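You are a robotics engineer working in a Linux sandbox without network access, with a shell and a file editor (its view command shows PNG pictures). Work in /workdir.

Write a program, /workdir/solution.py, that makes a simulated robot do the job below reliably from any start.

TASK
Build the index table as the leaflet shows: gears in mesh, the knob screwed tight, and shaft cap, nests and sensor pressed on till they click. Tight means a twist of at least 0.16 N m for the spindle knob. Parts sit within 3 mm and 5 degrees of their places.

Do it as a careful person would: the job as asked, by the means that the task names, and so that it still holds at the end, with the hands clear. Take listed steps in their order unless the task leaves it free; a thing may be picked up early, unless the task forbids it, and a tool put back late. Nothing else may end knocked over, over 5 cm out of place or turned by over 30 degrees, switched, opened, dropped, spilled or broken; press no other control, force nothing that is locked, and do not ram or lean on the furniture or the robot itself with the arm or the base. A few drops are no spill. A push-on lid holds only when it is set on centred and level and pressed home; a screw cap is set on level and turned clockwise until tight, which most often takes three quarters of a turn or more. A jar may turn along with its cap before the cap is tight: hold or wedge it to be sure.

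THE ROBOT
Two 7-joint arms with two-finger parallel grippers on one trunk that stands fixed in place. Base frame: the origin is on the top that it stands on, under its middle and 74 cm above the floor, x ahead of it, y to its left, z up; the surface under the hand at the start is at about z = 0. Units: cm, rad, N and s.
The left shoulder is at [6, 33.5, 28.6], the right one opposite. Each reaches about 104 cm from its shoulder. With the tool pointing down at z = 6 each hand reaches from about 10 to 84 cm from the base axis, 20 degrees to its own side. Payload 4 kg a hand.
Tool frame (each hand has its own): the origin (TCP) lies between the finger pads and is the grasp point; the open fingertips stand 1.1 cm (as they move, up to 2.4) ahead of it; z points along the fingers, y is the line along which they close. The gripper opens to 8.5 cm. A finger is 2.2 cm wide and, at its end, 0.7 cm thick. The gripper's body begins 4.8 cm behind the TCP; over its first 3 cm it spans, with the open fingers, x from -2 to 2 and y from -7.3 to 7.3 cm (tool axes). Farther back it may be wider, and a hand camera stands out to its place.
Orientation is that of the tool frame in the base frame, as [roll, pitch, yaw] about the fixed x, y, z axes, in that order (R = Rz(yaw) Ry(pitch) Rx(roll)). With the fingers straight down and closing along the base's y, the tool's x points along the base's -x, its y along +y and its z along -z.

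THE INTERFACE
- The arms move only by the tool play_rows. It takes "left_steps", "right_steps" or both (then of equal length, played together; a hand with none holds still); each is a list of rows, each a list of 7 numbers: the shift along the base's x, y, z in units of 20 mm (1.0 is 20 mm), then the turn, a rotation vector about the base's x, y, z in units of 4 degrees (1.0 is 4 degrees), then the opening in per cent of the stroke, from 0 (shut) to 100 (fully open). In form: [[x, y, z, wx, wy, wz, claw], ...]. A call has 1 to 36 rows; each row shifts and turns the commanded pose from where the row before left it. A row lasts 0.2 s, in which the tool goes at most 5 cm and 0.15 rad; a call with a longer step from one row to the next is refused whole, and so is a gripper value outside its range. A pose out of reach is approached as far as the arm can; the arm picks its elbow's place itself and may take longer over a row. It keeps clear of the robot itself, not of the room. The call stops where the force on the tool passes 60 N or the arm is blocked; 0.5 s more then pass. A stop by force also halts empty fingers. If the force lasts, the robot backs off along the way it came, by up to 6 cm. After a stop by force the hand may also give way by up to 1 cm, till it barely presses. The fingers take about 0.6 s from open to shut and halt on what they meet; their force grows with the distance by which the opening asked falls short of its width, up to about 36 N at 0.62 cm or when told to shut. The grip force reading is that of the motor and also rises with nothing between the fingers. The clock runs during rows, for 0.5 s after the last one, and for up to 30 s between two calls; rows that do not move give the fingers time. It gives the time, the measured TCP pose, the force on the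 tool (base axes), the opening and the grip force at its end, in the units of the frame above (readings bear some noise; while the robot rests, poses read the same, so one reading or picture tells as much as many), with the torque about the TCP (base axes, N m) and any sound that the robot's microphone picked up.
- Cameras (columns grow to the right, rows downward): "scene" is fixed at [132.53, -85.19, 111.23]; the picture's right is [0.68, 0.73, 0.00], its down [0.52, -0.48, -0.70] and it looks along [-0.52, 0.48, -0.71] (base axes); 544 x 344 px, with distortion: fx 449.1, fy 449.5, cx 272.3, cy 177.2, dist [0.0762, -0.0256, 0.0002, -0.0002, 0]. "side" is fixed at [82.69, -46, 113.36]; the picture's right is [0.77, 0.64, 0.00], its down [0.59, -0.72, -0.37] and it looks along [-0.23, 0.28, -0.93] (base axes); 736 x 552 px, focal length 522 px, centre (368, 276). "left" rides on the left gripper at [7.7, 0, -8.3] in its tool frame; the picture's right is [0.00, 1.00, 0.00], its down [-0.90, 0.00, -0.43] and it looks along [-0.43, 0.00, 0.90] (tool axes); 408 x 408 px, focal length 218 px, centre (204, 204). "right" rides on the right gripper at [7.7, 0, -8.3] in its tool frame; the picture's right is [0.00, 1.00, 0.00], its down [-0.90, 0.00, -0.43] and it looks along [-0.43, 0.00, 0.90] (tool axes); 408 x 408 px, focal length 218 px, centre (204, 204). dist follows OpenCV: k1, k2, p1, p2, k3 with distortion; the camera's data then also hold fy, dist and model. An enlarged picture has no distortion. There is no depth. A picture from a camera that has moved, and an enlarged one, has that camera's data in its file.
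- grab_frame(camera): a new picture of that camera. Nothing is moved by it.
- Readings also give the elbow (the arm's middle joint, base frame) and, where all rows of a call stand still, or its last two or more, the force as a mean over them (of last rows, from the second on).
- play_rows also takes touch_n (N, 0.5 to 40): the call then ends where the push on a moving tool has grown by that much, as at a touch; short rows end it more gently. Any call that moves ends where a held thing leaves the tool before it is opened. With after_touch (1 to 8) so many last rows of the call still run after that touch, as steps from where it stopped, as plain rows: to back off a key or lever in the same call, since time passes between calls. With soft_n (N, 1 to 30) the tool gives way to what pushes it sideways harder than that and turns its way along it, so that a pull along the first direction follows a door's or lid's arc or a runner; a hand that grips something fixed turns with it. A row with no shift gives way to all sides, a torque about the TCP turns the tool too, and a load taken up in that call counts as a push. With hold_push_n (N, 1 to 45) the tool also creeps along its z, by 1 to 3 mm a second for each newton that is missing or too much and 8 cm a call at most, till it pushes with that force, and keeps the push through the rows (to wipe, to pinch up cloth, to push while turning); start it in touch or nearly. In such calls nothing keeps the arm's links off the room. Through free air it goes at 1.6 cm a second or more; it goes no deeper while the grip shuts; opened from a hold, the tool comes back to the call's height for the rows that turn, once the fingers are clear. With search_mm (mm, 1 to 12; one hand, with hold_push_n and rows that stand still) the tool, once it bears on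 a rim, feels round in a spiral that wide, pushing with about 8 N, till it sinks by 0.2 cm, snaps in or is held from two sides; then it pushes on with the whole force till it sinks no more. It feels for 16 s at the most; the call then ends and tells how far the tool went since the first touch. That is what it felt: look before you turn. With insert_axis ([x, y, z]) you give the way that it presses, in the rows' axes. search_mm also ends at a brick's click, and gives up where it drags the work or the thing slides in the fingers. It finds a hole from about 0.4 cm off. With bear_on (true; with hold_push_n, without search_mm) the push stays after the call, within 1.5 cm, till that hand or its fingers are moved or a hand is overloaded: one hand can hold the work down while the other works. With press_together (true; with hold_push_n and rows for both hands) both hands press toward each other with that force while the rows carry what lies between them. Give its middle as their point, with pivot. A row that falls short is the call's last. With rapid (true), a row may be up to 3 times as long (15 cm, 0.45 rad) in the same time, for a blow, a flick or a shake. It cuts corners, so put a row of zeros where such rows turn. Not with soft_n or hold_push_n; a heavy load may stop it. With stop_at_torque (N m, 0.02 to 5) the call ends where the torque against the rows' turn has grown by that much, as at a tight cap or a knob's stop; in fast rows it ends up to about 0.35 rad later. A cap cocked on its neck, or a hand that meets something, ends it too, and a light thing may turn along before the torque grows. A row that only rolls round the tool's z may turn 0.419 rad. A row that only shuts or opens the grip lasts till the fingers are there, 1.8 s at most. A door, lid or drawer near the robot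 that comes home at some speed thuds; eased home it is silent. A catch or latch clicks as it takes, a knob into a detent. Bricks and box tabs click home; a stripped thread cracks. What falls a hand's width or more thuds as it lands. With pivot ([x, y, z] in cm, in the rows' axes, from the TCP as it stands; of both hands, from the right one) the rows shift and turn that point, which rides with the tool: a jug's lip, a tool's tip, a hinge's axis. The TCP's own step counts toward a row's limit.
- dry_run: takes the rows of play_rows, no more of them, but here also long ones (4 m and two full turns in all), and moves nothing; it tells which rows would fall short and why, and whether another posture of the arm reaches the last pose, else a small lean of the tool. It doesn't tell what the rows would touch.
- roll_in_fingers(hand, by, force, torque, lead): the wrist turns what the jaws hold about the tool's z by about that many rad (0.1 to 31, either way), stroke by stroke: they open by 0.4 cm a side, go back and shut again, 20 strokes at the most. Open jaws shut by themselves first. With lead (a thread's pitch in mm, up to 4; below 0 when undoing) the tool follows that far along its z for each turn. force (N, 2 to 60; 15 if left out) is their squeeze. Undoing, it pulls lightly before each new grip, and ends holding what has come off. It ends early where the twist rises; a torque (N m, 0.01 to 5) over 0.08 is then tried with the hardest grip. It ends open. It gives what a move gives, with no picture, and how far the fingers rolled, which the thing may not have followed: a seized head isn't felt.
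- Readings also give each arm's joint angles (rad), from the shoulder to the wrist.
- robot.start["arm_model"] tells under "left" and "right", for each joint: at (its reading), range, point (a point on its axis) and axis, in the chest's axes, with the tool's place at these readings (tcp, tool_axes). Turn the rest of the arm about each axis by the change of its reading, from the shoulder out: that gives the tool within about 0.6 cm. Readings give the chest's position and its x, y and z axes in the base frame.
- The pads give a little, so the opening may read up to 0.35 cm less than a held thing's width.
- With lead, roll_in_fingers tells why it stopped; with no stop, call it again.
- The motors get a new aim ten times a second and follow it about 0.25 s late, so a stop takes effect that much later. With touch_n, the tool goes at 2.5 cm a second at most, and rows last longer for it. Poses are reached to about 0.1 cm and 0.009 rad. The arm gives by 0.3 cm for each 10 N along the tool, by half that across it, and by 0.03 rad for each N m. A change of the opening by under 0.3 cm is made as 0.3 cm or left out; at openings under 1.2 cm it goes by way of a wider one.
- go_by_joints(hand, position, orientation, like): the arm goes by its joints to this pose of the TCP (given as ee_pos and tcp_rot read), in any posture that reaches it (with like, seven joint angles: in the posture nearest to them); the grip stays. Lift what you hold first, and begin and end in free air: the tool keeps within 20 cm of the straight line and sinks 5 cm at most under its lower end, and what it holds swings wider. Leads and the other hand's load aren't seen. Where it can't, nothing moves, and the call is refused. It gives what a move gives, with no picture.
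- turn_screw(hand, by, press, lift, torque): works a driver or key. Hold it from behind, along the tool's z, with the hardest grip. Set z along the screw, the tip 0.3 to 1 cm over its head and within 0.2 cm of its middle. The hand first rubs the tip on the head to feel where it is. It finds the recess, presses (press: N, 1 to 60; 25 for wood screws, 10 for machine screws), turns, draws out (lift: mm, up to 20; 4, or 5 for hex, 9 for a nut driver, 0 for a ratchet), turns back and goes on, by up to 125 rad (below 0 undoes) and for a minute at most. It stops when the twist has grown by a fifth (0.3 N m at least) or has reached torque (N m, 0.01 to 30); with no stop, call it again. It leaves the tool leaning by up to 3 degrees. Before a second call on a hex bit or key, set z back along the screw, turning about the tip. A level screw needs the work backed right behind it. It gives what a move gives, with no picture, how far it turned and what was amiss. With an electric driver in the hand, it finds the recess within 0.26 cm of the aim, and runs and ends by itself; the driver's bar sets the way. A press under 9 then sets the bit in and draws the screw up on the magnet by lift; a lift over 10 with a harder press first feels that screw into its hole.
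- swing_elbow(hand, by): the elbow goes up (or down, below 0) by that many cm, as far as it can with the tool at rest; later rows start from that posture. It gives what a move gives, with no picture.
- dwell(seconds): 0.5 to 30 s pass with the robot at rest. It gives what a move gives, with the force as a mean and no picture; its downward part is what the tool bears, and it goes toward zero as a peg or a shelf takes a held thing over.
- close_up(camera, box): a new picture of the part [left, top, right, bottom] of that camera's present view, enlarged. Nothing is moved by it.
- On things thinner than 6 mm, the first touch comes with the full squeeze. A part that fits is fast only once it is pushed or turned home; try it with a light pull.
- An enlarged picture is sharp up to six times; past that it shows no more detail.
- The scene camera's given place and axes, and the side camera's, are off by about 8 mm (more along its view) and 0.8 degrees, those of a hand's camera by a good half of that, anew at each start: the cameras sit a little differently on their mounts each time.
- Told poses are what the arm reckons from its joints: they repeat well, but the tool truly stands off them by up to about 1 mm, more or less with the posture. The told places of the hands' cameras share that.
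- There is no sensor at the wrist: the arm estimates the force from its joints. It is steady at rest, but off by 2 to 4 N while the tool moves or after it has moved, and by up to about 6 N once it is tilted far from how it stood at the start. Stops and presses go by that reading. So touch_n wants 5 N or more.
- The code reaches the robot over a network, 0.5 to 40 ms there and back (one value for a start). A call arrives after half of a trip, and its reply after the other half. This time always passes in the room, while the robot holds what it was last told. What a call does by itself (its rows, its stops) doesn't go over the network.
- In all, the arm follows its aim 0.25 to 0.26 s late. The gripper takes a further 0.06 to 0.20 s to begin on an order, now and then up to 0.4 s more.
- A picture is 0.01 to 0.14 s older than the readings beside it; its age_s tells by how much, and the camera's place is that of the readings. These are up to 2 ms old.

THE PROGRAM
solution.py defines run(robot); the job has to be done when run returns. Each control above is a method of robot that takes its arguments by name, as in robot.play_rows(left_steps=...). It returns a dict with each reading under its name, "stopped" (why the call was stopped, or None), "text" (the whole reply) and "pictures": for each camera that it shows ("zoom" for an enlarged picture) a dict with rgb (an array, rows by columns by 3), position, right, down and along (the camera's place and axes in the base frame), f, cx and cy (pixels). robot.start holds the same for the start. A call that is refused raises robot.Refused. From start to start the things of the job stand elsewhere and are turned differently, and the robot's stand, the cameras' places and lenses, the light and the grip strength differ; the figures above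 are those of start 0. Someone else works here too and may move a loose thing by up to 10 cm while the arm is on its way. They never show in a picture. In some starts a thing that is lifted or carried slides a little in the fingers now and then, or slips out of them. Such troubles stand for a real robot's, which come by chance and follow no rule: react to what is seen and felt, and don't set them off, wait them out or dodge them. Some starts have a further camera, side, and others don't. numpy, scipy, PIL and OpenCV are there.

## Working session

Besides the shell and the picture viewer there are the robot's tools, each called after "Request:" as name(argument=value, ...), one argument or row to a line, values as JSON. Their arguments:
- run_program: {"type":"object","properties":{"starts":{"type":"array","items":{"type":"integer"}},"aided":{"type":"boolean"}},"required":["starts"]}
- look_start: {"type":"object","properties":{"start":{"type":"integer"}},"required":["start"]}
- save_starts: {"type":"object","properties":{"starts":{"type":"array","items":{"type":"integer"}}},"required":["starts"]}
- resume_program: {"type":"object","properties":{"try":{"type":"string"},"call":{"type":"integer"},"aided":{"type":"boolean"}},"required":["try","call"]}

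Start 0 reads:
time: 0.0
left_ee_pos: [42.32, 17.91, 37.25]
left_tcp_rot: [3.141, 0.0, 3.14]
left_wrist_force: [0.0, 0.0, 0.0]
left_ft_torque: [0.0, 0.0, 0.0]
left_finger_gap: 8.51
left_grip_force: 0.0
left_joint angles: [-0.082, 0.243, -0.623, 1.419, 0.141, 1.525, 2.609]
left_elbow: [15.7, 34.38, 69.5]
right_ee_pos: [35.13, -13.47, 38.44]
right_tcp_rot: [3.142, -0.003, 3.138]
right_wrist_force: [0.0, 0.0, 0.0]
right_ft_torque: [0.0, 0.0, 0.0]
right_finger_gap: 8.51
right_grip_force: 0.1
right_joint angles: [0.188, 0.112, -0.452, 1.504, 0.045, 1.539, 2.499]
right_elbow: [10.41, -32.81, 70.39]
chest position: [-0.0, -0.0, 28.59]
chest axes: [[1.0, -0.0002, 0.0], [0.0002, 1.0, 0.0], [0.0, 0.0, 1.0]]
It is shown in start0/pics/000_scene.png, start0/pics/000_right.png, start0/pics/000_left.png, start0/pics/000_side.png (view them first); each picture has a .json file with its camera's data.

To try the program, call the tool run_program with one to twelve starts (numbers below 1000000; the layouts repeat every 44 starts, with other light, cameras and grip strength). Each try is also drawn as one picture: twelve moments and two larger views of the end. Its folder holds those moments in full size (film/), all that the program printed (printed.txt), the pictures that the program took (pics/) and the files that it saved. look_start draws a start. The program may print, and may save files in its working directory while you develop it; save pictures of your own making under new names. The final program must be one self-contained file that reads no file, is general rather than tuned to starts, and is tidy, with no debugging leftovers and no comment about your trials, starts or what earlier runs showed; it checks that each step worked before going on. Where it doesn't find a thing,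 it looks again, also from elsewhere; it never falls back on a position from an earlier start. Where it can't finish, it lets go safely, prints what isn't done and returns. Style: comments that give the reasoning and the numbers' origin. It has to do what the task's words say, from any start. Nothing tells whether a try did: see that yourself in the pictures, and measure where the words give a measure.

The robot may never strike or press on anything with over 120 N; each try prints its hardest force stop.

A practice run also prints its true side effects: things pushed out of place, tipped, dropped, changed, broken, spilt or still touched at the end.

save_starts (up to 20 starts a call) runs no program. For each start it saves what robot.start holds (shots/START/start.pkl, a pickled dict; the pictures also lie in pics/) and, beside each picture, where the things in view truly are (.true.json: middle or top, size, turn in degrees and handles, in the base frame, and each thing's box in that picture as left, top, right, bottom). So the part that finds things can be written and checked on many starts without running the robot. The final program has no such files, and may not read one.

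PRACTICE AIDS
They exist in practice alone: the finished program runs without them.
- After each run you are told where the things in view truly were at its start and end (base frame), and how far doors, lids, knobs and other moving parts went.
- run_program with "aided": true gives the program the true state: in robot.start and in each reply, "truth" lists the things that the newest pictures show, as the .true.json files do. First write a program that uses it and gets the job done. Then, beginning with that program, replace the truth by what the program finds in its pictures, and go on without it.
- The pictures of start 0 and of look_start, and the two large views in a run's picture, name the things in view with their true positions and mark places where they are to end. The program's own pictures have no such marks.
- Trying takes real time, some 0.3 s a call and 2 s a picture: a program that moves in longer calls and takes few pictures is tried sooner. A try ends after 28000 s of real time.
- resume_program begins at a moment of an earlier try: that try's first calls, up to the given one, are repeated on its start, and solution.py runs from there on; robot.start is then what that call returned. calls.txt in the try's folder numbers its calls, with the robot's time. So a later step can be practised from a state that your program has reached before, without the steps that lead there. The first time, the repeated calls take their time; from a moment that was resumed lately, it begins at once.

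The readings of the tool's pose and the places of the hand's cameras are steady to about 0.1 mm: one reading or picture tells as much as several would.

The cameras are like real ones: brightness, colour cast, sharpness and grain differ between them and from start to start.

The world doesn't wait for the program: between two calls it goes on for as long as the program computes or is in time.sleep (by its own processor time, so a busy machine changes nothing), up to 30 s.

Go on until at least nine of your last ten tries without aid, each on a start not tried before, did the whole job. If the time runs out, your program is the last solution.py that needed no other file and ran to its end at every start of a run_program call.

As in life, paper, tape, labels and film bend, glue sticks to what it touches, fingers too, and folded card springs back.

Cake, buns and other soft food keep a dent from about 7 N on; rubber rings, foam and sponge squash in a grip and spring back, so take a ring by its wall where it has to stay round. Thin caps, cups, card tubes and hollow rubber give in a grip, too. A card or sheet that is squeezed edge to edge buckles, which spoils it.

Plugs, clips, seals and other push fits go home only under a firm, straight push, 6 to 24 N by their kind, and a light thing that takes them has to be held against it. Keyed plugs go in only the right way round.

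```bash
cd /workdir; ls -laR . | head -50; nproc; free -g; python3 -c "import cv2, numpy, scipy; print(cv2.__version__, numpy.__version__, scipy.__version__)"
```

```text
.:
total 16
drwxr-xr-x  4 agent agent 4096 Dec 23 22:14 .
drwxr-xr-x 22 root  root  4096 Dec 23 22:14 ..
drwxr-xr-x  2 agent agent 4096 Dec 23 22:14 pics
drwxr-xr-x  3 agent agent 4096 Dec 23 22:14 start0

./pics:
total 8
drwxr-xr-x 2 agent agent 4096 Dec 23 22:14 .
drwxr-xr-x 4 agent agent 4096 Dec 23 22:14 ..

./start0:
total 12
drwxr-xr-x 3 agent agent 4096 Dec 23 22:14 .
drwxr-xr-x 4 agent agent 4096 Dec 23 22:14 ..
drwxr-xr-x 2 agent agent 4096 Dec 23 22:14 pics

./start0/pics:
total 1312
drwxr-xr-x 2 agent agent   4096 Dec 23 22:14 .
drwxr-xr-x 3 agent agent   4096 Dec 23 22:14 ..
-rw-r--r-- 1 agent agent    193 Jan  1  1970 000_left.json
-rw-r--r-- 1 agent agent 249359 Jan  1  1970 000_left.png
-rw-r--r-- 1 agent agent    192 Jan  1  1970 000_right.json
-rw-r--r-- 1 agent agent 248044 Jan  1  1970 000_right.png
-rw-r--r-- 1 agent agent    275 Jan  1  1970 000_scene.json
-rw-r--r-- 1 agent agent 247230 Jan  1  1970 000_scene.png
-rw-r--r-- 1 agent agent    191 Jan  1  1970 000_side.json
-rw-r--r-- 1 agent agent 568762 Jan  1  1970 000_side.png
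2
               total        used        free      shared  buff/cache   available
Mem:               3           0           3           0           0           3
Swap:              0           0           0
4.12.0 2.3.5 1.16.1
```

View /workdir/start0/pics/000_scene.png

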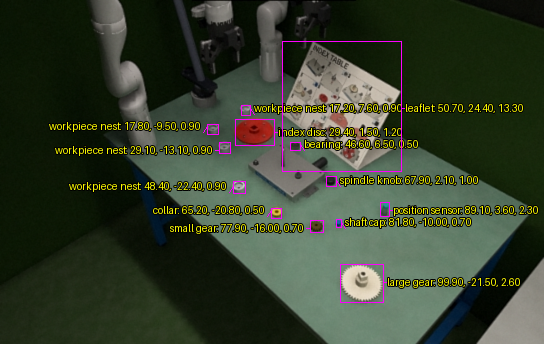

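View /workdir/start0/pics/000_side.png

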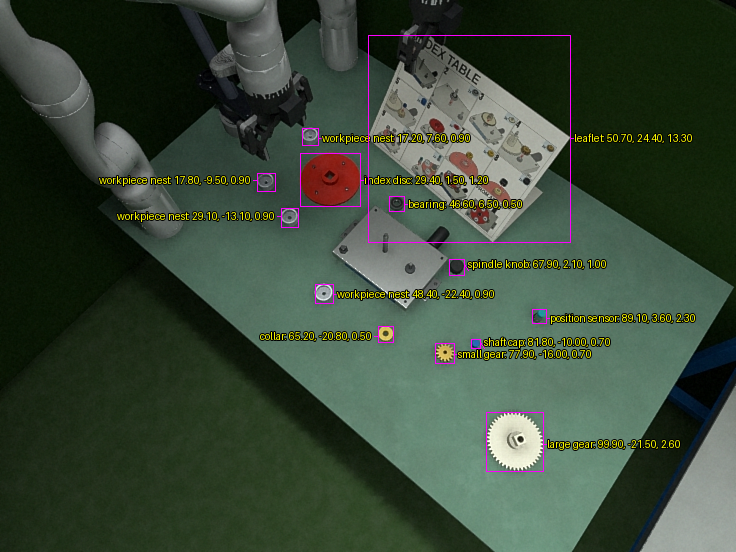

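View /workdir/start0/pics/000_right.png

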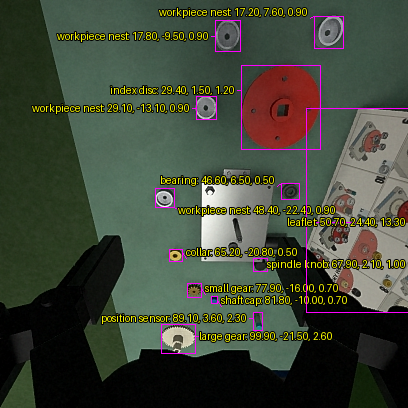

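View /workdir/start0/pics/000_left.png

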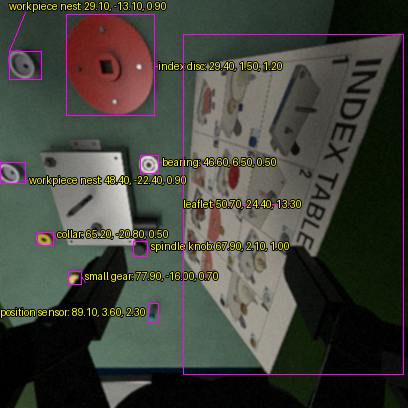

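Request:
save_starts(
  starts=[0,1,2,3,4,5,6,7,8,9,10,11,12,13,14,15,16,17,18,19],
)

```text
shots/0: start.pkl, pics/000_scene.true.json, pics/000_right.true.json, pics/000_left.true.json, pics/000_side.true.json
shots/1: start.pkl, pics/000_scene.true.json, pics/000_right.true.json, pics/000_left.true.json, pics/000_side.true.json
shots/2: start.pkl, pics/000_scene.true.json, pics/000_right.true.json, pics/000_left.true.json, pics/000_side.true.json
shots/3: start.pkl, pics/000_scene.true.json, pics/000_right.true.json, pics/000_left.true.json, pics/000_side.true.json
shots/4: start.pkl, pics/000_scene.true.json, pics/000_right.true.json, pics/000_left.true.json, pics/000_side.true.json
shots/5: start.pkl, pics/000_scene.true.json, pics/000_right.true.json, pics/000_left.true.json, pics/000_side.true.json
shots/6: start.pkl, pics/000_scene.true.json, pics/000_right.true.json, pics/000_left.true.json, pics/000_side.true.json
shots/7: start.pkl, pics/000_scene.true.json, pics/000_right.true.json, pics/000_left.true.json, pics/000_side.true.json
shots/8: start.pkl, pics/000_scene.true.json, pics/000_right.true.json, pics/000_left.true.json, pics/000_side.true.json
shots/9: start.pkl, pics/000_scene.true.json, pics/000_right.true.json, pics/000_left.true.json, pics/000_side.true.json
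shots/10: start.pkl, pics/000_scene.true.json, pics/000_right.true.json, pics/000_left.true.json, pics/000_side.true.json
shots/11: start.pkl, pics/000_scene.true.json, pics/000_right.true.json, pics/000_left.true.json, pics/000_side.true.json
shots/12: start.pkl, pics/000_scene.true.json, pics/000_right.true.json, pics/000_left.true.json, pics/000_side.true.json
shots/13: start.pkl, pics/000_scene.true.json, pics/000_right.true.json, pics/000_left.true.json, pics/000_side.true.json
shots/14: start.pkl, pics/000_scene.true.json, pics/000_right.true.json, pics/000_left.true.json, pics/000_side.true.json
shots/15: start.pkl, pics/000_scene.true.json, pics/000_right.true.json, pics/000_left.true.json, pics/000_side.true.json
shots/16: start.pkl, pics/000_scene.true.json, pics/000_right.true.json, pics/000_left.true.json, pics/000_side.true.json
shots/17: start.pkl, pics/000_scene.true.json, pics/000_right.true.json, pics/000_left.true.json, pics/000_side.true.json
shots/18: start.pkl, pics/000_scene.true.json, pics/000_right.true.json, pics/000_left.true.json, pics/000_side.true.json
shots/19: start.pkl, pics/000_scene.true.json, pics/000_right.true.json, pics/000_left.true.json, pics/000_side.true.json
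```

```bash
cd /workdir; cat start0/pics/*.json; ls -R shots | head -40
```

```text
{"position": [34.72, 17.98, 45.53], "right": [-0.0001, 1.0, 0.0006], "down": [0.9026, -0.0002, 0.4304], "along": [0.4304, 0.0006, -0.9026], "f": 217.5, "cx": 204.0, "cy": 204.0, "age_s": 0.017}{"position": [27.47, -13.46, 46.8], "right": [0.0028, 1.0, 0.0005], "down": [0.9038, -0.0027, 0.428], "along": [0.4279, -0.0008, -0.9038], "f": 217.5, "cx": 204.0, "cy": 204.0, "age_s": 0.017}{"position": [132.53, -85.19, 111.23], "right": [0.6811, 0.7322, 0.0], "down": [0.5204, -0.484, -0.7036], "along": [-0.5152, 0.4792, -0.7106], "f": 449.1, "cx": 272.3, "cy": 177.2, "fy": 449.5, "dist": [0.0762, -0.0256, 0.0002, -0.0002, 0], "model": "radial", "age_s": 0.058}{"position": [82.69, -46.0, 113.36], "right": [0.7692, 0.639, 0.0], "down": [0.5947, -0.716, -0.3656], "along": [-0.2336, 0.2812, -0.9308], "f": 522.5, "cx": 368.0, "cy": 276.0, "age_s": 0.1}shots:
0
1
10
11
12
13
14
15
16
17
18
19
2
3
4
5
6
7
8
9

shots/0:
pics
start.pkl

shots/0/pics:
000_left.json
000_left.png
000_left.true.json
000_right.json
000_right.png
000_right.true.json
000_scene.json
000_scene.png
000_scene.true.json
000_side.json
000_side.png
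000_side.true.json
```

```bash
cd /workdir; cat shots/0/pics/000_side.true.json; echo; python3 -c "
import pickle
d=pickle.load(open('shots/0/start.pkl','rb'))
for k,v in d.items():
    if k=='pictures':
        for c,p in v.items():
            print(c,{kk:(vv if kk!='rgb' else vv.shape) for kk,vv in p.items()})
    else: print(k,repr(v))
"
```

```text
{"time_s": 0.0, "things": [{"name": "bearing", "centre": [46.6, 6.5, 0.5], "size": [3.6, 3.6, 1.0], "yaw": 147.0, "tilt": 0, "foot_top_z": [0.0, 1.0], "box": [389, 196, 404, 211]}, {"name": "large gear", "centre": [99.9, -21.5, 2.6], "size": [11.5, 11.5, 5.1], "yaw": 61.0, "tilt": 0, "foot_top_z": [0.0, 5.1], "box": [486, 412, 543, 471]}, {"name": "small gear", "centre": [77.9, -16.0, 0.7], "size": [4.0, 3.9, 1.4], "yaw": 22.0, "tilt": 0, "foot_top_z": [0.0, 1.4], "box": [435, 343, 454, 363]}, {"name": "index disc", "centre": [29.4, 1.5, 1.2], "size": [14.9, 14.9, 2.3], "yaw": 2.0, "tilt": 0, "foot_top_z": [0.0, 2.3], "box": [300, 153, 360, 206]}, {"name": "collar", "centre": [65.2, -20.8, 0.5], "size": [3.2, 3.2, 1.0], "yaw": -174.0, "tilt": 0, "foot_top_z": [0.0, 1.1], "box": [378, 326, 393, 342]}, {"name": "shaft cap", "centre": [81.8, -10.0, 0.7], "size": [1.8, 1.8, 1.4], "yaw": 135.0, "tilt": 0, "foot_top_z": [0.0, 1.4], "box": [471, 339, 480, 348]}, {"name": "spindle knob", "centre": [67.9, 2.1, 1.0], "size": [3.2, 3.2, 1.9], "yaw": 101.0, "tilt": 0, "foot_top_z": [0.0, 1.9], "box": [449, 259, 464, 275]}, {"name": "position sensor", "centre": [89.1, 3.6, 2.3], "size": [2.0, 2.0, 4.6], "yaw": -167.0, "tilt": 0, "foot_top_z": [0.0, 4.6], "box": [532, 309, 546, 323]}, {"name": "workpiece nest", "centre": [29.1, -13.1, 0.9], "size": [4.0, 4.0, 1.8], "yaw": 166.0, "tilt": 0, "foot_top_z": [0.0, 1.8], "box": [281, 208,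 298, 227]}, {"name": "workpiece nest", "centre": [48.4, -22.4, 0.9], "size": [4.0, 4.0, 1.8], "yaw": -161.0, "tilt": 0, "foot_top_z": [0.0, 1.8], "box": [315, 284, 333, 303]}, {"name": "workpiece nest", "centre": [17.8, -9.5, 0.9], "size": [4.0, 4.0, 1.8], "yaw": 101.0, "tilt": 0, "foot_top_z": [0.0, 1.8], "box": [257, 173, 275, 191]}, {"name": "workpiece nest", "centre": [17.2, 7.6, 0.9], "size": [4.0, 4.0, 1.8], "yaw": -125.0, "tilt": 0, "foot_top_z": [0.0, 1.8], "box": [302, 128, 318, 145]}, {"name": "leaflet", "centre": [50.7, 24.4, 13.3], "size": [42.0, 19.3, 26.5], "yaw": -5.0, "tilt": 0, "foot_top_z": [0.0, 26.5], "box": [368, 35, 570, 242]}]}
stopped None
text 'time: 0.0\nleft_ee_pos: [42.32, 17.91, 37.25]\nleft_tcp_rot: [3.141, 0.0, 3.14]\nleft_wrist_force: [0.0, 0.0, 0.0]\nleft_ft_torque: [0.0, 0.0, 0.0]\nleft_finger_gap: 8.51\nleft_grip_force: 0.0\nleft_joint angles: [-0.082, 0.243, -0.623, 1.419, 0.141, 1.525, 2.609]\nleft_elbow: [15.7, 34.38, 69.5]\nright_ee_pos: [35.13, -13.47, 38.44]\nright_tcp_rot: [3.142, -0.003, 3.138]\nright_wrist_force: [0.0, 0.0, 0.0]\nright_ft_torque: [0.0, 0.0, 0.0]\nright_finger_gap: 8.51\nright_grip_force: 0.1\nright_joint angles: [0.188, 0.112, -0.452, 1.504, 0.045, 1.539, 2.499]\nright_elbow: [10.41, -32.81, 70.39]\nchest position: [-0.0, -0.0, 28.59]\nchest axes: [[1.0, -0.0002, 0.0], [0.0002, 1.0, 0.0], [0.0, 0.0, 1.0]]'
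time 0.0
left_ee_pos [42.32, 17.91, 37.25]
left_tcp_rot [3.141, 0.0, 3.14]
left_wrist_force [0.0, 0.0, 0.0]
left_ft_torque [0.0, 0.0, 0.0]
left_finger_gap 8.51
left_grip_force 0.0
left_joint angles [-0.082, 0.243, -0.623, 1.419, 0.141, 1.525, 2.609]
left_elbow [15.7, 34.38, 69.5]
right_ee_pos [35.13, -13.47, 38.44]
right_tcp_rot [3.142, -0.003, 3.138]
right_wrist_force [0.0, 0.0, 0.0]
right_ft_torque [0.0, 0.0, 0.0]
right_finger_gap 8.51
right_grip_force 0.1
right_joint angles [0.188, 0.112, -0.452, 1.504, 0.045, 1.539, 2.499]
right_elbow [10.41, -32.81, 70.39]
chest position [-0.0, -0.0, 28.59]
chest axes [[1.0, -0.0002, 0.0], [0.0002, 1.0, 0.0], [0.0, 0.0, 1.0]]
scene {'position': array([132.53, -85.19, 111.23]), 'right': array([0.6811, 0.7322, 0.    ]), 'down': array([ 0.5204, -0.484 , -0.7036]), 'along': array([-0.5152,  0.4792, -0.7106]), 'f': 449.1, 'cx': 272.3, 'cy': 177.2, 'fy': 449.5, 'dist': array([ 0.0762, -0.0256,  0.0002, -0.0002,  0.    ]), 'model': 'radial', 'age_s': 0.058, 'rgb': (344, 544, 3)}
right {'position': array([ 27.47, -13.46,  46.8 ]), 'right': array([2.8e-03, 1.0e+00, 5.0e-04]), 'down': array([ 0.9038, -0.0027,  0.428 ]), 'along': array([ 4.279e-01, -8.000e-04, -9.038e-01]), 'f': 217.5, 'cx': 204.0, 'cy': 204.0, 'age_s': 0.017, 'rgb': (408, 408, 3)}
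left {'position': array([34.72, 17.98, 45.53]), 'right': array([-1.e-04,  1.e+00,  6.e-04]), 'down': array([ 9.026e-01, -2.000e-04,  4.304e-01]), 'along': array([ 4.304e-01,  6.000e-04, -9.026e-01]), 'f': 217.5, 'cx': 204.0, 'cy': 204.0, 'age_s': 0.017, 'rgb': (408, 408, 3)}
side {'position': array([ 82.69, -46.  , 113.36]), 'right': array([0.7692, 0.639 , 0.    ]), 'down': array([ 0.5947, -0.716 , -0.3656]), 'along': array([-0.2336,  0.2812, -0.9308]), 'f': 522.5, 'cx': 368.0, 'cy': 276.0, 'age_s': 0.1, 'rgb': (552, 736, 3)}
arm_model {'left': {'at': [-0.08203, 0.24225, -0.62343, 1.41878, 0.14085, 1.52612, 2.60857], 'range': [[-3.05433, 3.05433], [-2.19911, 2.19911], [-3.05433, 3.05433], [0.03491, 2.53073], [-3.05433, 3.05433], [-2.04204, 2.04204], [-3.05433, 3.05433]], 'point': [[6.0, 33.0, -12.83], [5.96, 33.54, 0.0], [10.93, 34.58, 20.43], [15.64, 34.45, 40.94], [33.25, 23.31, 40.08], [42.35, 17.91, 39.6], [42.33, 17.91, 22.85]], 'axis': [[0.0, 0.0, -1.0], [-0.0819, 0.9966, 0.0], [0.239, 0.0197, 0.9708], [0.4984, 0.8556, -0.14], [0.8599, -0.5084, -0.0455], [0.5089, 0.8608, 0.0003], [-0.0005, 0.0006, -1.0]], 'slides': [False, False, False, False, False, False, False], 'tcp': [42.32, 17.92, 8.65], 'tool_axes': [[-1.0, 0.0009, 0.0005], [0.0009, 1.0, 0.0006], [-0.0005, 0.0006, -1.0]]}, 'right': {'at': [0.18815, 0.111, -0.45152, 1.505, 0.04608, 1.53921, 2.49914], 'range': [[-3.05433, 3.05433], [-2.19911, 2.19911], [-3.05433, 3.05433], [0.03491, 2.53073], [-3.05433, 3.05433], [-2.04204, 2.04204], [-3.05433, 3.05433]], 'point': [[6.0, -33.0, -12.83], [6.1, -33.53, 0.0], [8.51, -33.72, 20.91], [10.42, -32.77, 41.85], [26.76, -19.84, 41.17], [35.25, -13.51, 40.81], [35.18, -13.49, 24.07]], 'axis': [[0.0, 0.0, 1.0], [-0.187, 0.9824, 0.0], [-0.1087, -0.0207, -0.9939], [-0.5944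, 0.8027, 0.0483], [-0.8022, -0.596, 0.034], [-0.5963, 0.8028, 0.0023], [0.0034, -0.0004, 1.0]], 'slides': [False, False, False, False, False, False, False], 'tcp': [35.13, -13.48, 9.86], 'tool_axes': [[-1.0, 0.0035, 0.0034], [0.0035, 1.0, 0.0004], [-0.0034, 0.0004, -1.0]]}}
```

Request:
save_starts(
  starts=[20,21,22,23,24,25,26,27,28,29,30,31,32,33,34,35,36,37,38,39],
)

```text
shots/20: start.pkl, pics/000_scene.true.json, pics/000_right.true.json, pics/000_left.true.json, pics/000_side.true.json
shots/21: start.pkl, pics/000_scene.true.json, pics/000_right.true.json, pics/000_left.true.json, pics/000_side.true.json
shots/22: start.pkl, pics/000_scene.true.json, pics/000_right.true.json, pics/000_left.true.json, pics/000_side.true.json
shots/23: start.pkl, pics/000_scene.true.json, pics/000_right.true.json, pics/000_left.true.json, pics/000_side.true.json
shots/24: start.pkl, pics/000_scene.true.json, pics/000_right.true.json, pics/000_left.true.json, pics/000_side.true.json
shots/25: start.pkl, pics/000_scene.true.json, pics/000_right.true.json, pics/000_left.true.json, pics/000_side.true.json
shots/26: start.pkl, pics/000_scene.true.json, pics/000_right.true.json, pics/000_left.true.json, pics/000_side.true.json
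shots/27: start.pkl, pics/000_scene.true.json, pics/000_right.true.json, pics/000_left.true.json, pics/000_side.true.json
shots/28: start.pkl, pics/000_scene.true.json, pics/000_right.true.json, pics/000_left.true.json, pics/000_side.true.json
shots/29: start.pkl, pics/000_scene.true.json, pics/000_right.true.json, pics/000_left.true.json, pics/000_side.true.json
shots/30: start.pkl, pics/000_scene.true.json, pics/000_right.true.json, pics/000_left.true.json, pics/000_side.true.json
shots/31: start.pkl, pics/000_scene.true.json, pics/000_right.true.json, pics/000_left.true.json, pics/000_side.true.json
shots/32: start.pkl, pics/000_scene.true.json, pics/000_right.true.json, pics/000_left.true.json, pics/000_side.true.json
shots/33: start.pkl, pics/000_scene.true.json, pics/000_right.true.json, pics/000_left.true.json, pics/000_side.true.json
shots/34: start.pkl, pics/000_scene.true.json, pics/000_right.true.json, pics/000_left.true.json, pics/000_side.true.json
shots/35: start.pkl, pics/000_scene.true.json, pics/000_right.true.json, pics/000_left.true.json, pics/000_side.true.json
shots/36: start.pkl, pics/000_scene.true.json, pics/000_right.true.json, pics/000_left.true.json, pics/000_side.true.json
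shots/37: start.pkl, pics/000_scene.true.json, pics/000_right.true.json, pics/000_left.true.json, pics/000_side.true.json
shots/38: start.pkl, pics/000_scene.true.json, pics/000_right.true.json, pics/000_left.true.json, pics/000_side.true.json
shots/39: start.pkl, pics/000_scene.true.json, pics/000_right.true.json, pics/000_left.true.json, pics/000_side.true.json
```

Request:
save_starts(
  starts=[40,41,42,43],
)

```text
shots/40: start.pkl, pics/000_scene.true.json, pics/000_right.true.json, pics/000_left.true.json, pics/000_side.true.json
shots/41: start.pkl, pics/000_scene.true.json, pics/000_right.true.json, pics/000_left.true.json, pics/000_side.true.json
shots/42: start.pkl, pics/000_scene.true.json, pics/000_right.true.json, pics/000_left.true.json, pics/000_side.true.json
shots/43: start.pkl, pics/000_scene.true.json, pics/000_right.true.json, pics/000_left.true.json, pics/000_side.true.json
```

```bash
cd /workdir; mkdir -p dev; cat > dev/truth.py <<'E'
import json,glob,pickle,numpy as np
def truth(s):
    out=[]
    for c in ['side','scene','right','left']:
        try: t=json.load(open(f'/workdir/shots/{s}/pics/000_{c}.true.json'))['things']
        except FileNotFoundError: continue
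        for x in t:
            if not any(x['name']==o['name'] and np.allclose(x['centre'],o['centre']) for o in out): out.append(x)
    return out
if __name__=='__main__':
    for s in range(44):
        t=truth(s)
        d=pickle.load(open(f'/workdir/shots/{s}/start.pkl','rb'))
        print(s,len(t),list(d['pictures']),d['pictures']['scene']['position'],d['pictures'].get('side',{}).get('position'),d['left_ee_pos'],d['right_ee_pos'])
        print('    ','; '.join(f"{x['name'].split()[-1] if 'gear' not in x['name'] else x['name'][:5]} {x['centre'][0]:.0f},{x['centre'][1]:.0f}"+(f" T{x['tilt']}" if x['tilt'] else '')+(f" y{x['yaw']}" if x['name']=='leaflet' else '') for x in t))
E
python3 dev/truth.py
```

```text
0 13 ['scene', 'right', 'left', 'side'] [132.53 -85.19 111.23] [ 82.69 -46.   113.36] [42.32, 17.91, 37.25] [35.13, -13.47, 38.44]
     bearing 47,6; large 100,-22; small 78,-16; disc 29,2; collar 65,-21; cap 82,-10; knob 68,2; sensor 89,4; nest 29,-13; nest 48,-22; nest 18,-10; nest 17,8; leaflet 51,24 y-5.0
1 13 ['scene', 'right', 'left', 'side'] [63.56 78.49 94.34] [ -2.43  36.21 120.67] [35.9, 55.04, 39.81] [37.28, 4.85, 26.79]
     bearing 14,21; large 45,-16; small 34,4; disc 39,46; collar 46,-2; cap 24,-20; knob 10,14; sensor 27,-27; nest 18,36; nest 11,55; nest 44,68; nest 19,61; leaflet 62,21 y-90.0
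2 13 ['scene', 'right', 'left', 'side'] [-27.76   7.19  85.31] [ 57.5   11.74 108.19] [45.99, 61.34, 29.19] [37.63, 0.45, 37.67]
     bearing 17,27; large 19,4; small 46,12; disc 59,32; collar 0,20; cap 14,13; knob 9,22; sensor 11,-2; nest 50,43; nest 33,37; nest 72,56; nest 58,55; leaflet 55,-3 y-141.0
3 13 ['scene', 'right', 'left', 'side'] [24.7  92.69 91.91] [-12.66   1.2  112.25] [44.03, 46.02, 34.59] [37.15, 5.8, 26.8]
     bearing 38,1; large 32,-15; small 43,-10; disc 49,54; collar 45,10; cap 21,6; knob 11,4; sensor 16,-2; nest 29,43; nest 26,65; nest 44,22; nest 9,49; leaflet 62,12 y-89.0
4 13 ['scene', 'right', 'left', 'side'] [114.52 -24.52  86.62] [ 53.25 -48.32 142.39] [44.63, 11.17, 29.31] [39.44, -23.66, 37.38]
     bearing 74,-12; large 79,0; small 47,-21; disc 33,2; collar 90,-14; cap 69,-13; knob 58,-20; sensor 72,-19; nest 37,-27; nest 16,-2; nest 27,-15; nest 20,-19; leaflet 67,22 y3.0
5 13 ['scene', 'right', 'left', 'side'] [ 56.67 -57.44  76.19] [-15.03  -9.6  116.66] [41.98, 63.44, 31.51] [37.11, 6.07, 33.18]
     bearing 0,-21; large 30,-25; small 8,13; disc 32,47; collar 27,-7; cap 3,9; knob 10,6; sensor 19,-6; nest 16,33; nest 41,27; nest 34,33; nest 15,52; leaflet 56,12 y-92.0
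6 13 ['scene', 'right', 'left', 'side'] [133.31 -52.23  68.88] [ 82.61 -34.74 112.16] [44.79, 10.5, 30.78] [44.05, -31.89, 29.68]
     bearing 70,-19; large 97,6; small 74,-2; disc 33,1; collar 72,4; cap 99,-18; knob 53,-23; sensor 81,4; nest 44,-24; nest 31,-20; nest 13,-14; nest 18,9; leaflet 47,24 y5.0
7 13 ['scene', 'right', 'left', 'side'] [52.63 99.76 68.31] [  9.89   6.79 112.88] [39.92, 48.31, 34.57] [37.6, 1.29, 38.56]
     bearing 3,-14; large 28,-16; small 31,3; disc 56,40; collar 20,25; cap 15,15; knob 20,10; sensor 8,-6; nest 47,18; nest 70,46; nest 38,48; nest 29,39; leaflet 54,1 y-136.0
8 13 ['scene', 'right', 'left', 'side'] [ 50.3  -56.59  70.93] [  0.72  11.97 115.85] [42.15, 46.43, 38.01] [37.48, 1.73, 36.85]
     bearing 20,-24; large 42,-15; small 7,5; disc 39,44; collar 31,-15; cap 37,-2; knob 44,25; sensor 22,-7; nest 26,3; nest 20,58; nest 24,40; nest 19,69; leaflet 60,20 y-90.0
9 13 ['scene', 'right', 'left', 'side'] [ 66.22 -63.25  72.35] [-19.21  10.15 145.32] [46.01, 53.12, 33.43] [37.3, 4.77, 31.11]
     bearing 44,18; large 38,-19; small 14,-1; disc 38,44; collar 17,-14; cap 10,-22; knob 42,4; sensor 33,-38; nest 30,60; nest 44,30; nest 16,29; nest 19,36; leaflet 60,16 y-91.0
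10 13 ['scene', 'right', 'left', 'side'] [122.25 -47.09  74.71] [ 54.16 -34.6  113.46] [44.52, 11.27, 32.78] [47.21, -27.0, 30.78]
     bearing 67,-26; large 88,-4; small 74,-8; disc 21,3; collar 52,-25; cap 85,-19; knob 38,10; sensor 80,8; nest 53,8; nest 7,-13; nest 17,-22; nest 25,-13; leaflet 58,26 y-5.0
11 13 ['scene', 'right', 'left', 'side'] [113.1  -65.97  86.01] [ 54.06 -48.41 118.24] [53.97, 6.43, 29.33] [35.25, -29.52, 37.64]
     bearing 79,-27; large 69,3; small 82,-3; disc 22,3; collar 80,-10; cap 49,-20; knob 58,-21; sensor 93,-5; nest 40,-22; nest 34,-20; nest 12,18; nest 10,-13; leaflet 45,25 y1.0
12 13 ['scene', 'right', 'left', 'side'] [ 45.13  77.2  101.68] [  3.11   0.38 115.23] [6.77, 68.06, 34.26] [37.43, 3.43, 30.24]
     bearing 42,36; large 49,-12; small 14,-9; disc 36,53; collar 25,-21; cap 37,4; knob 30,7; sensor 23,-14; nest 8,42; nest 16,68; nest 16,51; nest 25,66; leaflet 60,25 y-90.0
13 13 ['scene', 'right', 'left', 'side'] [-22.12 -41.81  84.2 ] [  0.25   6.35 113.84] [41.51, 55.88, 35.36] [37.01, 6.7, 39.08]
     bearing 9,20; large 38,-19; small 9,-1; disc 33,46; collar 39,22; cap 11,-21; knob 40,7; sensor 11,12; nest 20,43; nest 38,31; nest 25,62; nest 0,48; leaflet 55,13 y-90.0
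14 13 ['scene', 'right', 'left', 'side'] [26.92 78.32 97.68] [-16.93  34.9  146.39] [6.22, 67.66, 34.38] [37.57, 2.16, 33.53]
     bearing 18,3; large 26,-12; small 8,6; disc 35,44; collar 31,0; cap 10,-8; knob 43,7; sensor 11,-23; nest 14,40; nest 11,62; nest 15,48; nest 19,62; leaflet 59,17 y-91.0
15 13 ['scene', 'right', 'left', 'side'] [105.91 -50.87  93.26] [ 51.64 -30.47 114.98] [35.82, 11.68, 37.82] [39.64, -23.31, 37.21]
     bearing 74,-23; large 94,-15; small 74,0; disc 29,-3; collar 49,4; cap 77,-7; knob 52,-21; sensor 67,3; nest 41,-26; nest 39,10; nest 11,-6; nest 29,-24; leaflet 56,25 y-2.0
16 13 ['scene', 'right', 'left', 'side'] [-34.51   0.56  94.34] [ 65.05  30.74 114.95] [44.15, 52.84, 35.82] [37.61, 0.13, 29.48]
     bearing 5,21; large 15,-8; small 15,27; disc 67,41; collar 52,17; cap 28,10; knob 23,4; sensor 34,7; nest 26,41; nest 38,49; nest 43,42; nest 48,52; leaflet 53,-4 y-133.0
17 13 ['scene', 'right', 'left', 'side'] [-41.55 -25.    65.54] [  6.65   7.8  108.52] [41.16, 52.59, 30.94] [37.37, 4.21, 34.93]
     bearing 22,-6; large 14,-19; small 30,-3; disc 49,24; collar 8,-7; cap 13,30; knob 24,30; sensor 17,-0; nest 42,8; nest 41,44; nest 30,34; nest 43,53; leaflet 47,-12 y-135.0
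18 13 ['scene', 'right', 'left', 'side'] [-71.17 -24.12 111.33] [ 14.41   2.42 114.1 ] [54.28, -2.4, 31.26] [37.73, -43.5, 32.14]
     bearing 17,-26; large 60,-35; small 51,-49; disc 18,13; collar 42,-12; cap 42,-44; knob 34,-46; sensor 50,-28; nest 34,0; nest 7,-10; nest 10,-23; nest 21,-7; leaflet 60,-6 y-44.0
19 13 ['scene', 'right', 'left', 'side'] [-37.33  -1.94  90.61] [ 23.77  -6.8  115.22] [54.11, -5.1, 29.15] [36.81, -50.75, 37.95]
     bearing 42,-38; large 61,-37; small 61,-53; disc 21,4; collar 39,-44; cap 23,-24; knob 26,-52; sensor 48,-45; nest 11,-8; nest 11,14; nest 8,-19; nest 19,-34; leaflet 59,-6 y-47.0
20 13 ['scene', 'right', 'left', 'side'] [90.83 76.45 78.02] [ -7.9   14.25 113.83] [41.45, 64.22, 33.26] [37.52, 2.15, 30.86]
     bearing 45,14; large 13,-14; small -0,-10; disc 56,35; collar 29,7; cap 18,9; knob 11,7; sensor 29,-1; nest 46,51; nest 33,40; nest 60,50; nest 73,41; leaflet 54,-0 y-128.0
21 13 ['scene', 'right', 'left', 'side'] [ 26.71 112.19  74.3 ] [ -1.91  23.58 114.18] [36.3, 47.05, 32.84] [37.6, -1.51, 38.75]
     bearing 35,-11; large 18,-17; small 23,24; disc 54,38; collar 27,7; cap 21,10; knob 32,3; sensor 15,-0; nest 70,46; nest 21,33; nest 73,53; nest 43,62; leaflet 58,3 y-134.0
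22 13 ['scene', 'right', 'left', 'side'] [100.12 -60.42  70.  ] [-11.96 -14.06 111.2 ] [45.42, -7.04, 37.32] [39.98, -51.87, 32.7]
     bearing 16,-12; large 65,-36; small 45,-46; disc 25,0; collar 28,-39; cap 51,-53; knob 44,-35; sensor 49,-25; nest 7,20; nest 12,-23; nest 2,12; nest 5,-13; leaflet 55,2 y-49.0
23 13 ['scene', 'right', 'left', 'side'] [10.03 94.38 72.47] [ -3.65   6.58 110.72] [42.44, 50.94, 33.06] [45.27, 7.78, 34.57]
     bearing 36,-16; large 51,-8; small 27,-5; disc 35,49; collar 18,-19; cap 14,3; knob 20,-3; sensor 35,-30; nest 6,49; nest 17,32; nest 16,52; nest 26,61; leaflet 56,26 y-92.0
24 13 ['scene', 'right', 'left', 'side'] [123.67 -50.25  77.89] [ 56.4  -29.27 116.82] [42.83, 16.75, 30.62] [48.48, -24.64, 33.28]
     bearing 75,-2; large 92,-6; small 55,7; disc 29,2; collar 74,-18; cap 80,8; knob 68,6; sensor 75,-28; nest 19,-24; nest 21,-13; nest 35,-33; nest 12,11; leaflet 57,27 y-3.0
25 13 ['scene', 'right', 'left', 'side'] [-32.6   78.11 114.05] [ -3.16   2.41 110.69] [41.37, 35.45, 39.3] [37.49, -2.99, 30.12]
     bearing 35,6; large 21,-13; small 27,-31; disc 22,36; collar 8,-24; cap 36,-4; knob 15,-27; sensor 13,-2; nest 34,38; nest 4,15; nest 34,25; nest -4,34; leaflet 51,6 y-93.0
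26 13 ['scene', 'right', 'left', 'side'] [ 32.97 -93.11  83.68] [-31.81 -44.49  66.7 ] [33.33, 51.14, 38.64] [37.43, 4.0, 32.47]
     bearing 43,8; large 38,-14; small 9,22; disc 36,43; collar 35,3; cap 26,-24; knob 15,-19; sensor 24,-7; nest 17,16; nest 16,44; nest 18,63; nest 33,64; leaflet 60,15 y-86.0
27 13 ['scene', 'right', 'left', 'side'] [119.7  -35.42  95.52] [ 45.55 -65.55 141.64] [36.67, 8.35, 38.37] [45.76, -29.31, 37.03]
     bearing 77,-11; large 95,-8; small 75,6; disc 35,2; collar 53,7; cap 70,6; knob 63,-18; sensor 74,-20; nest 48,-23; nest 36,-29; nest 39,-14; nest 25,-22; leaflet 51,27 y2.0
28 13 ['scene', 'right', 'left', 'side'] [  43.6  -108.56   74.37] [ 56.66 -31.4  111.11] [45.96, -1.15, 36.63] [41.59, -43.69, 37.67]
     bearing 22,-40; large 56,-36; small 21,-26; disc 23,1; collar 53,-22; cap 46,-43; knob 71,-43; sensor 56,-55; nest 14,10; nest 6,-14; nest 14,-9; nest 9,4; leaflet 56,0 y-37.0
29 13 ['scene', 'right', 'left', 'side'] [ 49.59 100.59  81.38] [-1.0000e-02 -7.1600e+00  1.4538e+02] [45.55, 44.0, 39.15] [37.51, 2.24, 37.24]
     bearing 37,1; large 22,-3; small 15,-20; disc 58,39; collar 28,5; cap 5,14; knob 17,20; sensor 7,24; nest 55,60; nest 49,18; nest 74,45; nest 30,42; leaflet 54,-4 y-131.0
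30 13 ['scene', 'right', 'left', 'side'] [-18.71  -8.29  93.5 ] [ 39.82  -8.22 109.35] [45.63, 5.77, 37.17] [35.64, -29.06, 38.75]
     bearing 42,-38; large 65,-37; small 54,-29; disc 27,-2; collar 29,-39; cap 48,-12; knob 50,-18; sensor 49,-38; nest -1,-13; nest 14,12; nest 14,-21; nest 18,-31; leaflet 58,-2 y-44.0
31 13 ['scene', 'right', 'left', 'side'] [ -8.74 -29.98  97.21] [-14.1    6.31 146.29] [42.15, 44.77, 31.01] [37.47, 3.6, 36.13]
     bearing 15,21; large 38,-14; small 7,15; disc 37,43; collar 25,1; cap 23,-10; knob 15,6; sensor 22,-18; nest 11,58; nest 45,58; nest 19,37; nest 20,60; leaflet 60,25 y-96.0
32 13 ['scene', 'right', 'left', 'side'] [ 63.45 -77.41  98.8 ] [ -7.13  16.54 116.72] [41.16, 54.42, 37.14] [37.69, 0.25, 36.79]
     bearing 25,0; large 37,-17; small 14,10; disc 35,45; collar 41,-5; cap 38,7; knob 16,20; sensor 19,-16; nest 16,30; nest 19,37; nest 26,67; nest 38,67; leaflet 56,12 y-90.0
33 13 ['scene', 'right', 'left', 'side'] [ -31.17 -137.2    83.65] [-23.3  -42.84 147.57] [45.38, -7.67, 33.94] [40.95, -47.47, 35.24]
     bearing 4,-70; large 9,-57; small 22,-66; disc 27,-1; collar 29,-39; cap 25,-48; knob 34,-65; sensor 40,-49; nest 7,-20; nest 6,11; nest 34,12; nest 2,-11; leaflet 50,-25 y-92.0
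34 13 ['scene', 'right', 'left', 'side'] [-16.38 -25.84  96.43] [ 62.08   2.71 143.27] [45.75, 53.64, 29.38] [37.42, 4.42, 26.82]
     bearing 37,2; large 36,-16; small 20,-18; disc 27,40; collar 39,15; cap 16,-26; knob 39,32; sensor 30,-26; nest 9,19; nest 22,58; nest 7,54; nest 30,52; leaflet 55,20 y-96.0
35 13 ['scene', 'right', 'left', 'side'] [16.82 91.98 96.1 ] [-28.54   0.61 151.02] [37.94, 49.91, 33.49] [37.08, 6.15, 36.18]
     bearing 14,9; large 23,-25; small 43,10; disc 32,46; collar 42,28; cap 24,-6; knob 15,20; sensor 40,-25; nest 20,48; nest 44,68; nest 25,68; nest 22,60; leaflet 58,31 y-87.0
36 13 ['scene', 'right', 'left', 'side'] [  40.06 -178.79  110.23] [ 30.8  -21.54 121.04] [54.13, -4.94, 31.89] [44.58, -51.31, 35.15]
     bearing 54,-51; large 69,-32; small 21,-28; disc 21,4; collar 25,-35; cap 48,-48; knob 45,-38; sensor 70,-55; nest 43,-5; nest 13,-27; nest 7,18; nest -4,-18; leaflet 58,-0 y-45.0
37 13 ['scene', 'right', 'left', 'side'] [ 32.74 111.03  81.56] [  6.59   8.66 120.64] [44.28, 46.13, 32.91] [37.25, 5.23, 35.19]
     bearing 12,24; large 17,-3; small 19,30; disc 68,38; collar -6,14; cap 4,-15; knob 22,8; sensor 25,-11; nest 49,46; nest 33,40; nest 44,35; nest 58,49; leaflet 55,1 y-131.0
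38 13 ['scene', 'right', 'left', 'side'] [ -43.49 -124.85   90.41] [-19.43  -4.9  149.87] [45.99, -1.62, 37.2] [38.46, -46.95, 32.9]
     bearing 8,-67; large 32,-66; small 19,-70; disc 40,8; collar 38,-38; cap 12,-39; knob 23,-53; sensor 38,-44; nest 40,-8; nest 4,-18; nest 28,22; nest 40,-18; leaflet 57,-28 y-91.0
39 12 ['scene', 'right', 'left', 'side'] [-35.09 -39.15  88.02] [-19.3   15.11 112.96] [39.35, 58.39, 31.27] [37.63, 1.79, 32.2]
     bearing 29,-1; large 25,-32; small 1,12; disc 24,39; collar 15,-11; cap 8,2; knob 23,-9; sensor 1,-15; nest 24,60; nest 5,21; nest -5,55; leaflet 50,15 y-93.0
40 13 ['scene', 'right', 'left', 'side'] [-19.69  26.42  88.2 ] [-18.29 -41.92 141.57] [45.73, -4.65, 39.79] [40.95, -53.2, 35.62]
     bearing 38,-20; large 43,-62; small 22,-50; disc 23,14; collar 12,-60; cap 14,-36; knob 31,-49; sensor 20,-64; nest 31,-4; nest 20,-5; nest 14,-23; nest -2,-16; leaflet 55,-29 y-91.0
41 13 ['scene', 'right', 'left', 'side'] [-33.81   0.51  89.48] [ 25.23  -2.5  115.04] [54.32, -0.86, 31.32] [39.21, -48.94, 39.55]
     bearing 54,-21; large 68,-47; small 25,-33; disc 21,-1; collar 58,-28; cap 52,-40; knob 47,-37; sensor 38,-39; nest 6,6; nest -0,-21; nest 2,-11; nest 16,16; leaflet 54,4 y-48.0
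42 13 ['scene', 'right', 'left', 'side'] [ 60.73 107.13  70.37] [ 39.21  23.05 114.57] [41.67, 46.61, 34.11] [37.06, 6.28, 26.81]
     bearing 34,4; large 19,-3; small 5,18; disc 53,38; collar 18,18; cap 8,-8; knob 15,26; sensor 24,7; nest 49,18; nest 67,34; nest 36,40; nest 60,64; leaflet 52,-4 y-130.0
43 13 ['scene', 'right', 'left', 'side'] [-67.38  10.05 113.39] [ 47.66  40.82 120.  ] [42.38, 44.16, 30.86] [37.59, 1.25, 26.84]
     bearing 20,12; large 27,-13; small 22,29; disc 70,39; collar 50,15; cap 10,4; knob 12,-15; sensor 34,6; nest 48,40; nest 45,54; nest 52,29; nest 54,62; leaflet 59,2 y-136.0
```

```bash
cd /workdir; cat > dev/sheet.py <<'E'
import pickle,numpy as np,cv2,sys
cam=sys.argv[1]; ss=[int(x) for x in sys.argv[2:]]
ims=[]
for s in ss:
    d=pickle.load(open(f'shots/{s}/start.pkl','rb'))
    im=d['pictures'][cam]['rgb'][:,:,::-1].copy()
    cv2.putText(im,str(s),(5,20),0,0.7,(255,255,255),2)
    ims.append(im)
H=max(i.shape[0] for i in ims);W=max(i.shape[1] for i in ims)
n=3
rows=(len(ims)+n-1)//n
o=np.zeros((H*rows,W*n,3),np.uint8)
for k,i in enumerate(ims): o[k//n*H:k//n*H+i.shape[0],k%n*W:k%n*W+i.shape[1]]=i
cv2.imwrite('dev/sheet.png',o)
E
python3 dev/sheet.py scene 0 1 2 3 4 5 6 7 8 9 10 11
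```

```text
(no output)
```

View /workdir/dev/sheet.png

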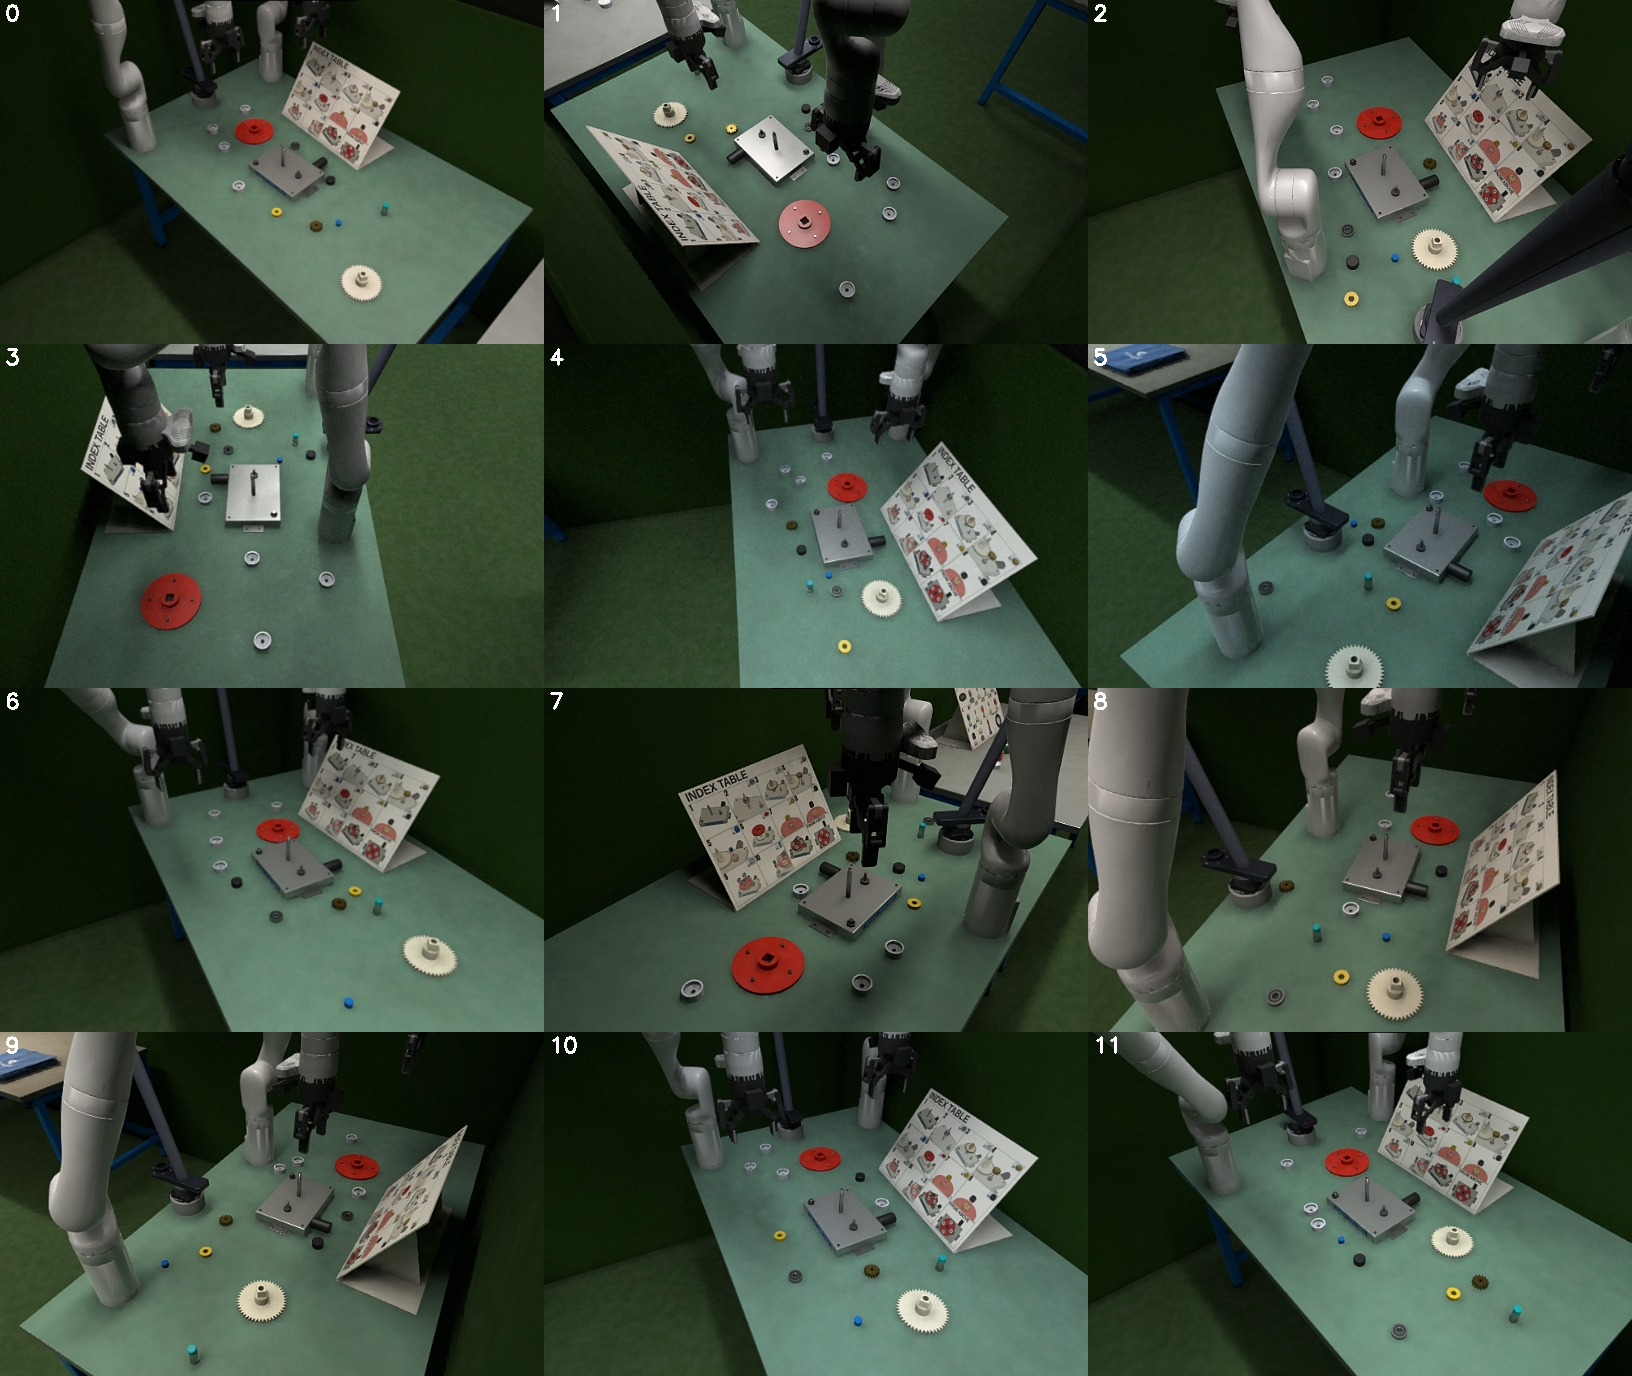

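```bash
cd /workdir; cat > solution.py <<'E'
import numpy as np, cv2, pickle
from scipy.spatial.transform import Rotation as Rot
def run(robot):
    s=robot.start
    print([k for k in dir(robot) if not k.startswith('_')])
    def save(n,p):
        cv2.imwrite(n+'.png',p['rgb'][:,:,::-1]); print(n,p['rgb'].shape,{k:v for k,v in p.items() if k!='rgb'})
    r=robot.close_up(camera='scene',box=[275,35,410,175]); save('leaf_scene',r['pictures']['zoom'])
    print(r['text'])
    # move left arm away
    r=robot.play_rows(left_steps=[[-1,1,0.3,0,0,0,100]]*10); print(r['text']); print(list(r['pictures']))
    r=robot.close_up(camera='side',box=[368,35,575,245]); save('leaf_side',r['pictures']['zoom'])
    r=robot.close_up(camera='side',box=[325,200,455,320]); save('base_side',r['pictures']['zoom'])
    # right camera facing the leaflet
    along=np.array([0.087*0.85,0.85,-0.53]);along/=np.linalg.norm(along)
    right=np.cross(along,[0,0,1]);right/=np.linalg.norm(right);down=np.cross(along,right)
    C=np.array([[0,1,0],[-0.9026,0,-0.4304],[-0.4304,0,0.9026]]).T
    R=np.array([right,down,along]).T@C.T
    cam=np.array([50,21,14])-along*34+np.array([0,0,0])
    p=cam-R@np.array([7.7,0,-8.3])
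    print(p,Rot.from_matrix(R).as_euler('xyz'))
    r=robot.go_by_joints(hand='right',position=list(map(float,p)),orientation=list(map(float,Rot.from_matrix(R).as_euler('xyz'))))
    print(r['text'])
    r=robot.grab_frame(camera='right'); save('leaf_r',r['pictures']['right']); print(r['text'])
    r=robot.close_up(camera='right',box=[50,90,360,310]); save('leaf_rz',r['pictures']['zoom'])
    for i in range(3):
        for j in range(2):
            r=robot.close_up(camera='right',box=[60+90*i,105+90*j,60+90*i+110,105+90*j+110]); save(f'leaf_r{j}{i}',r['pictures']['zoom'])
E
```

```text
(no output)
```

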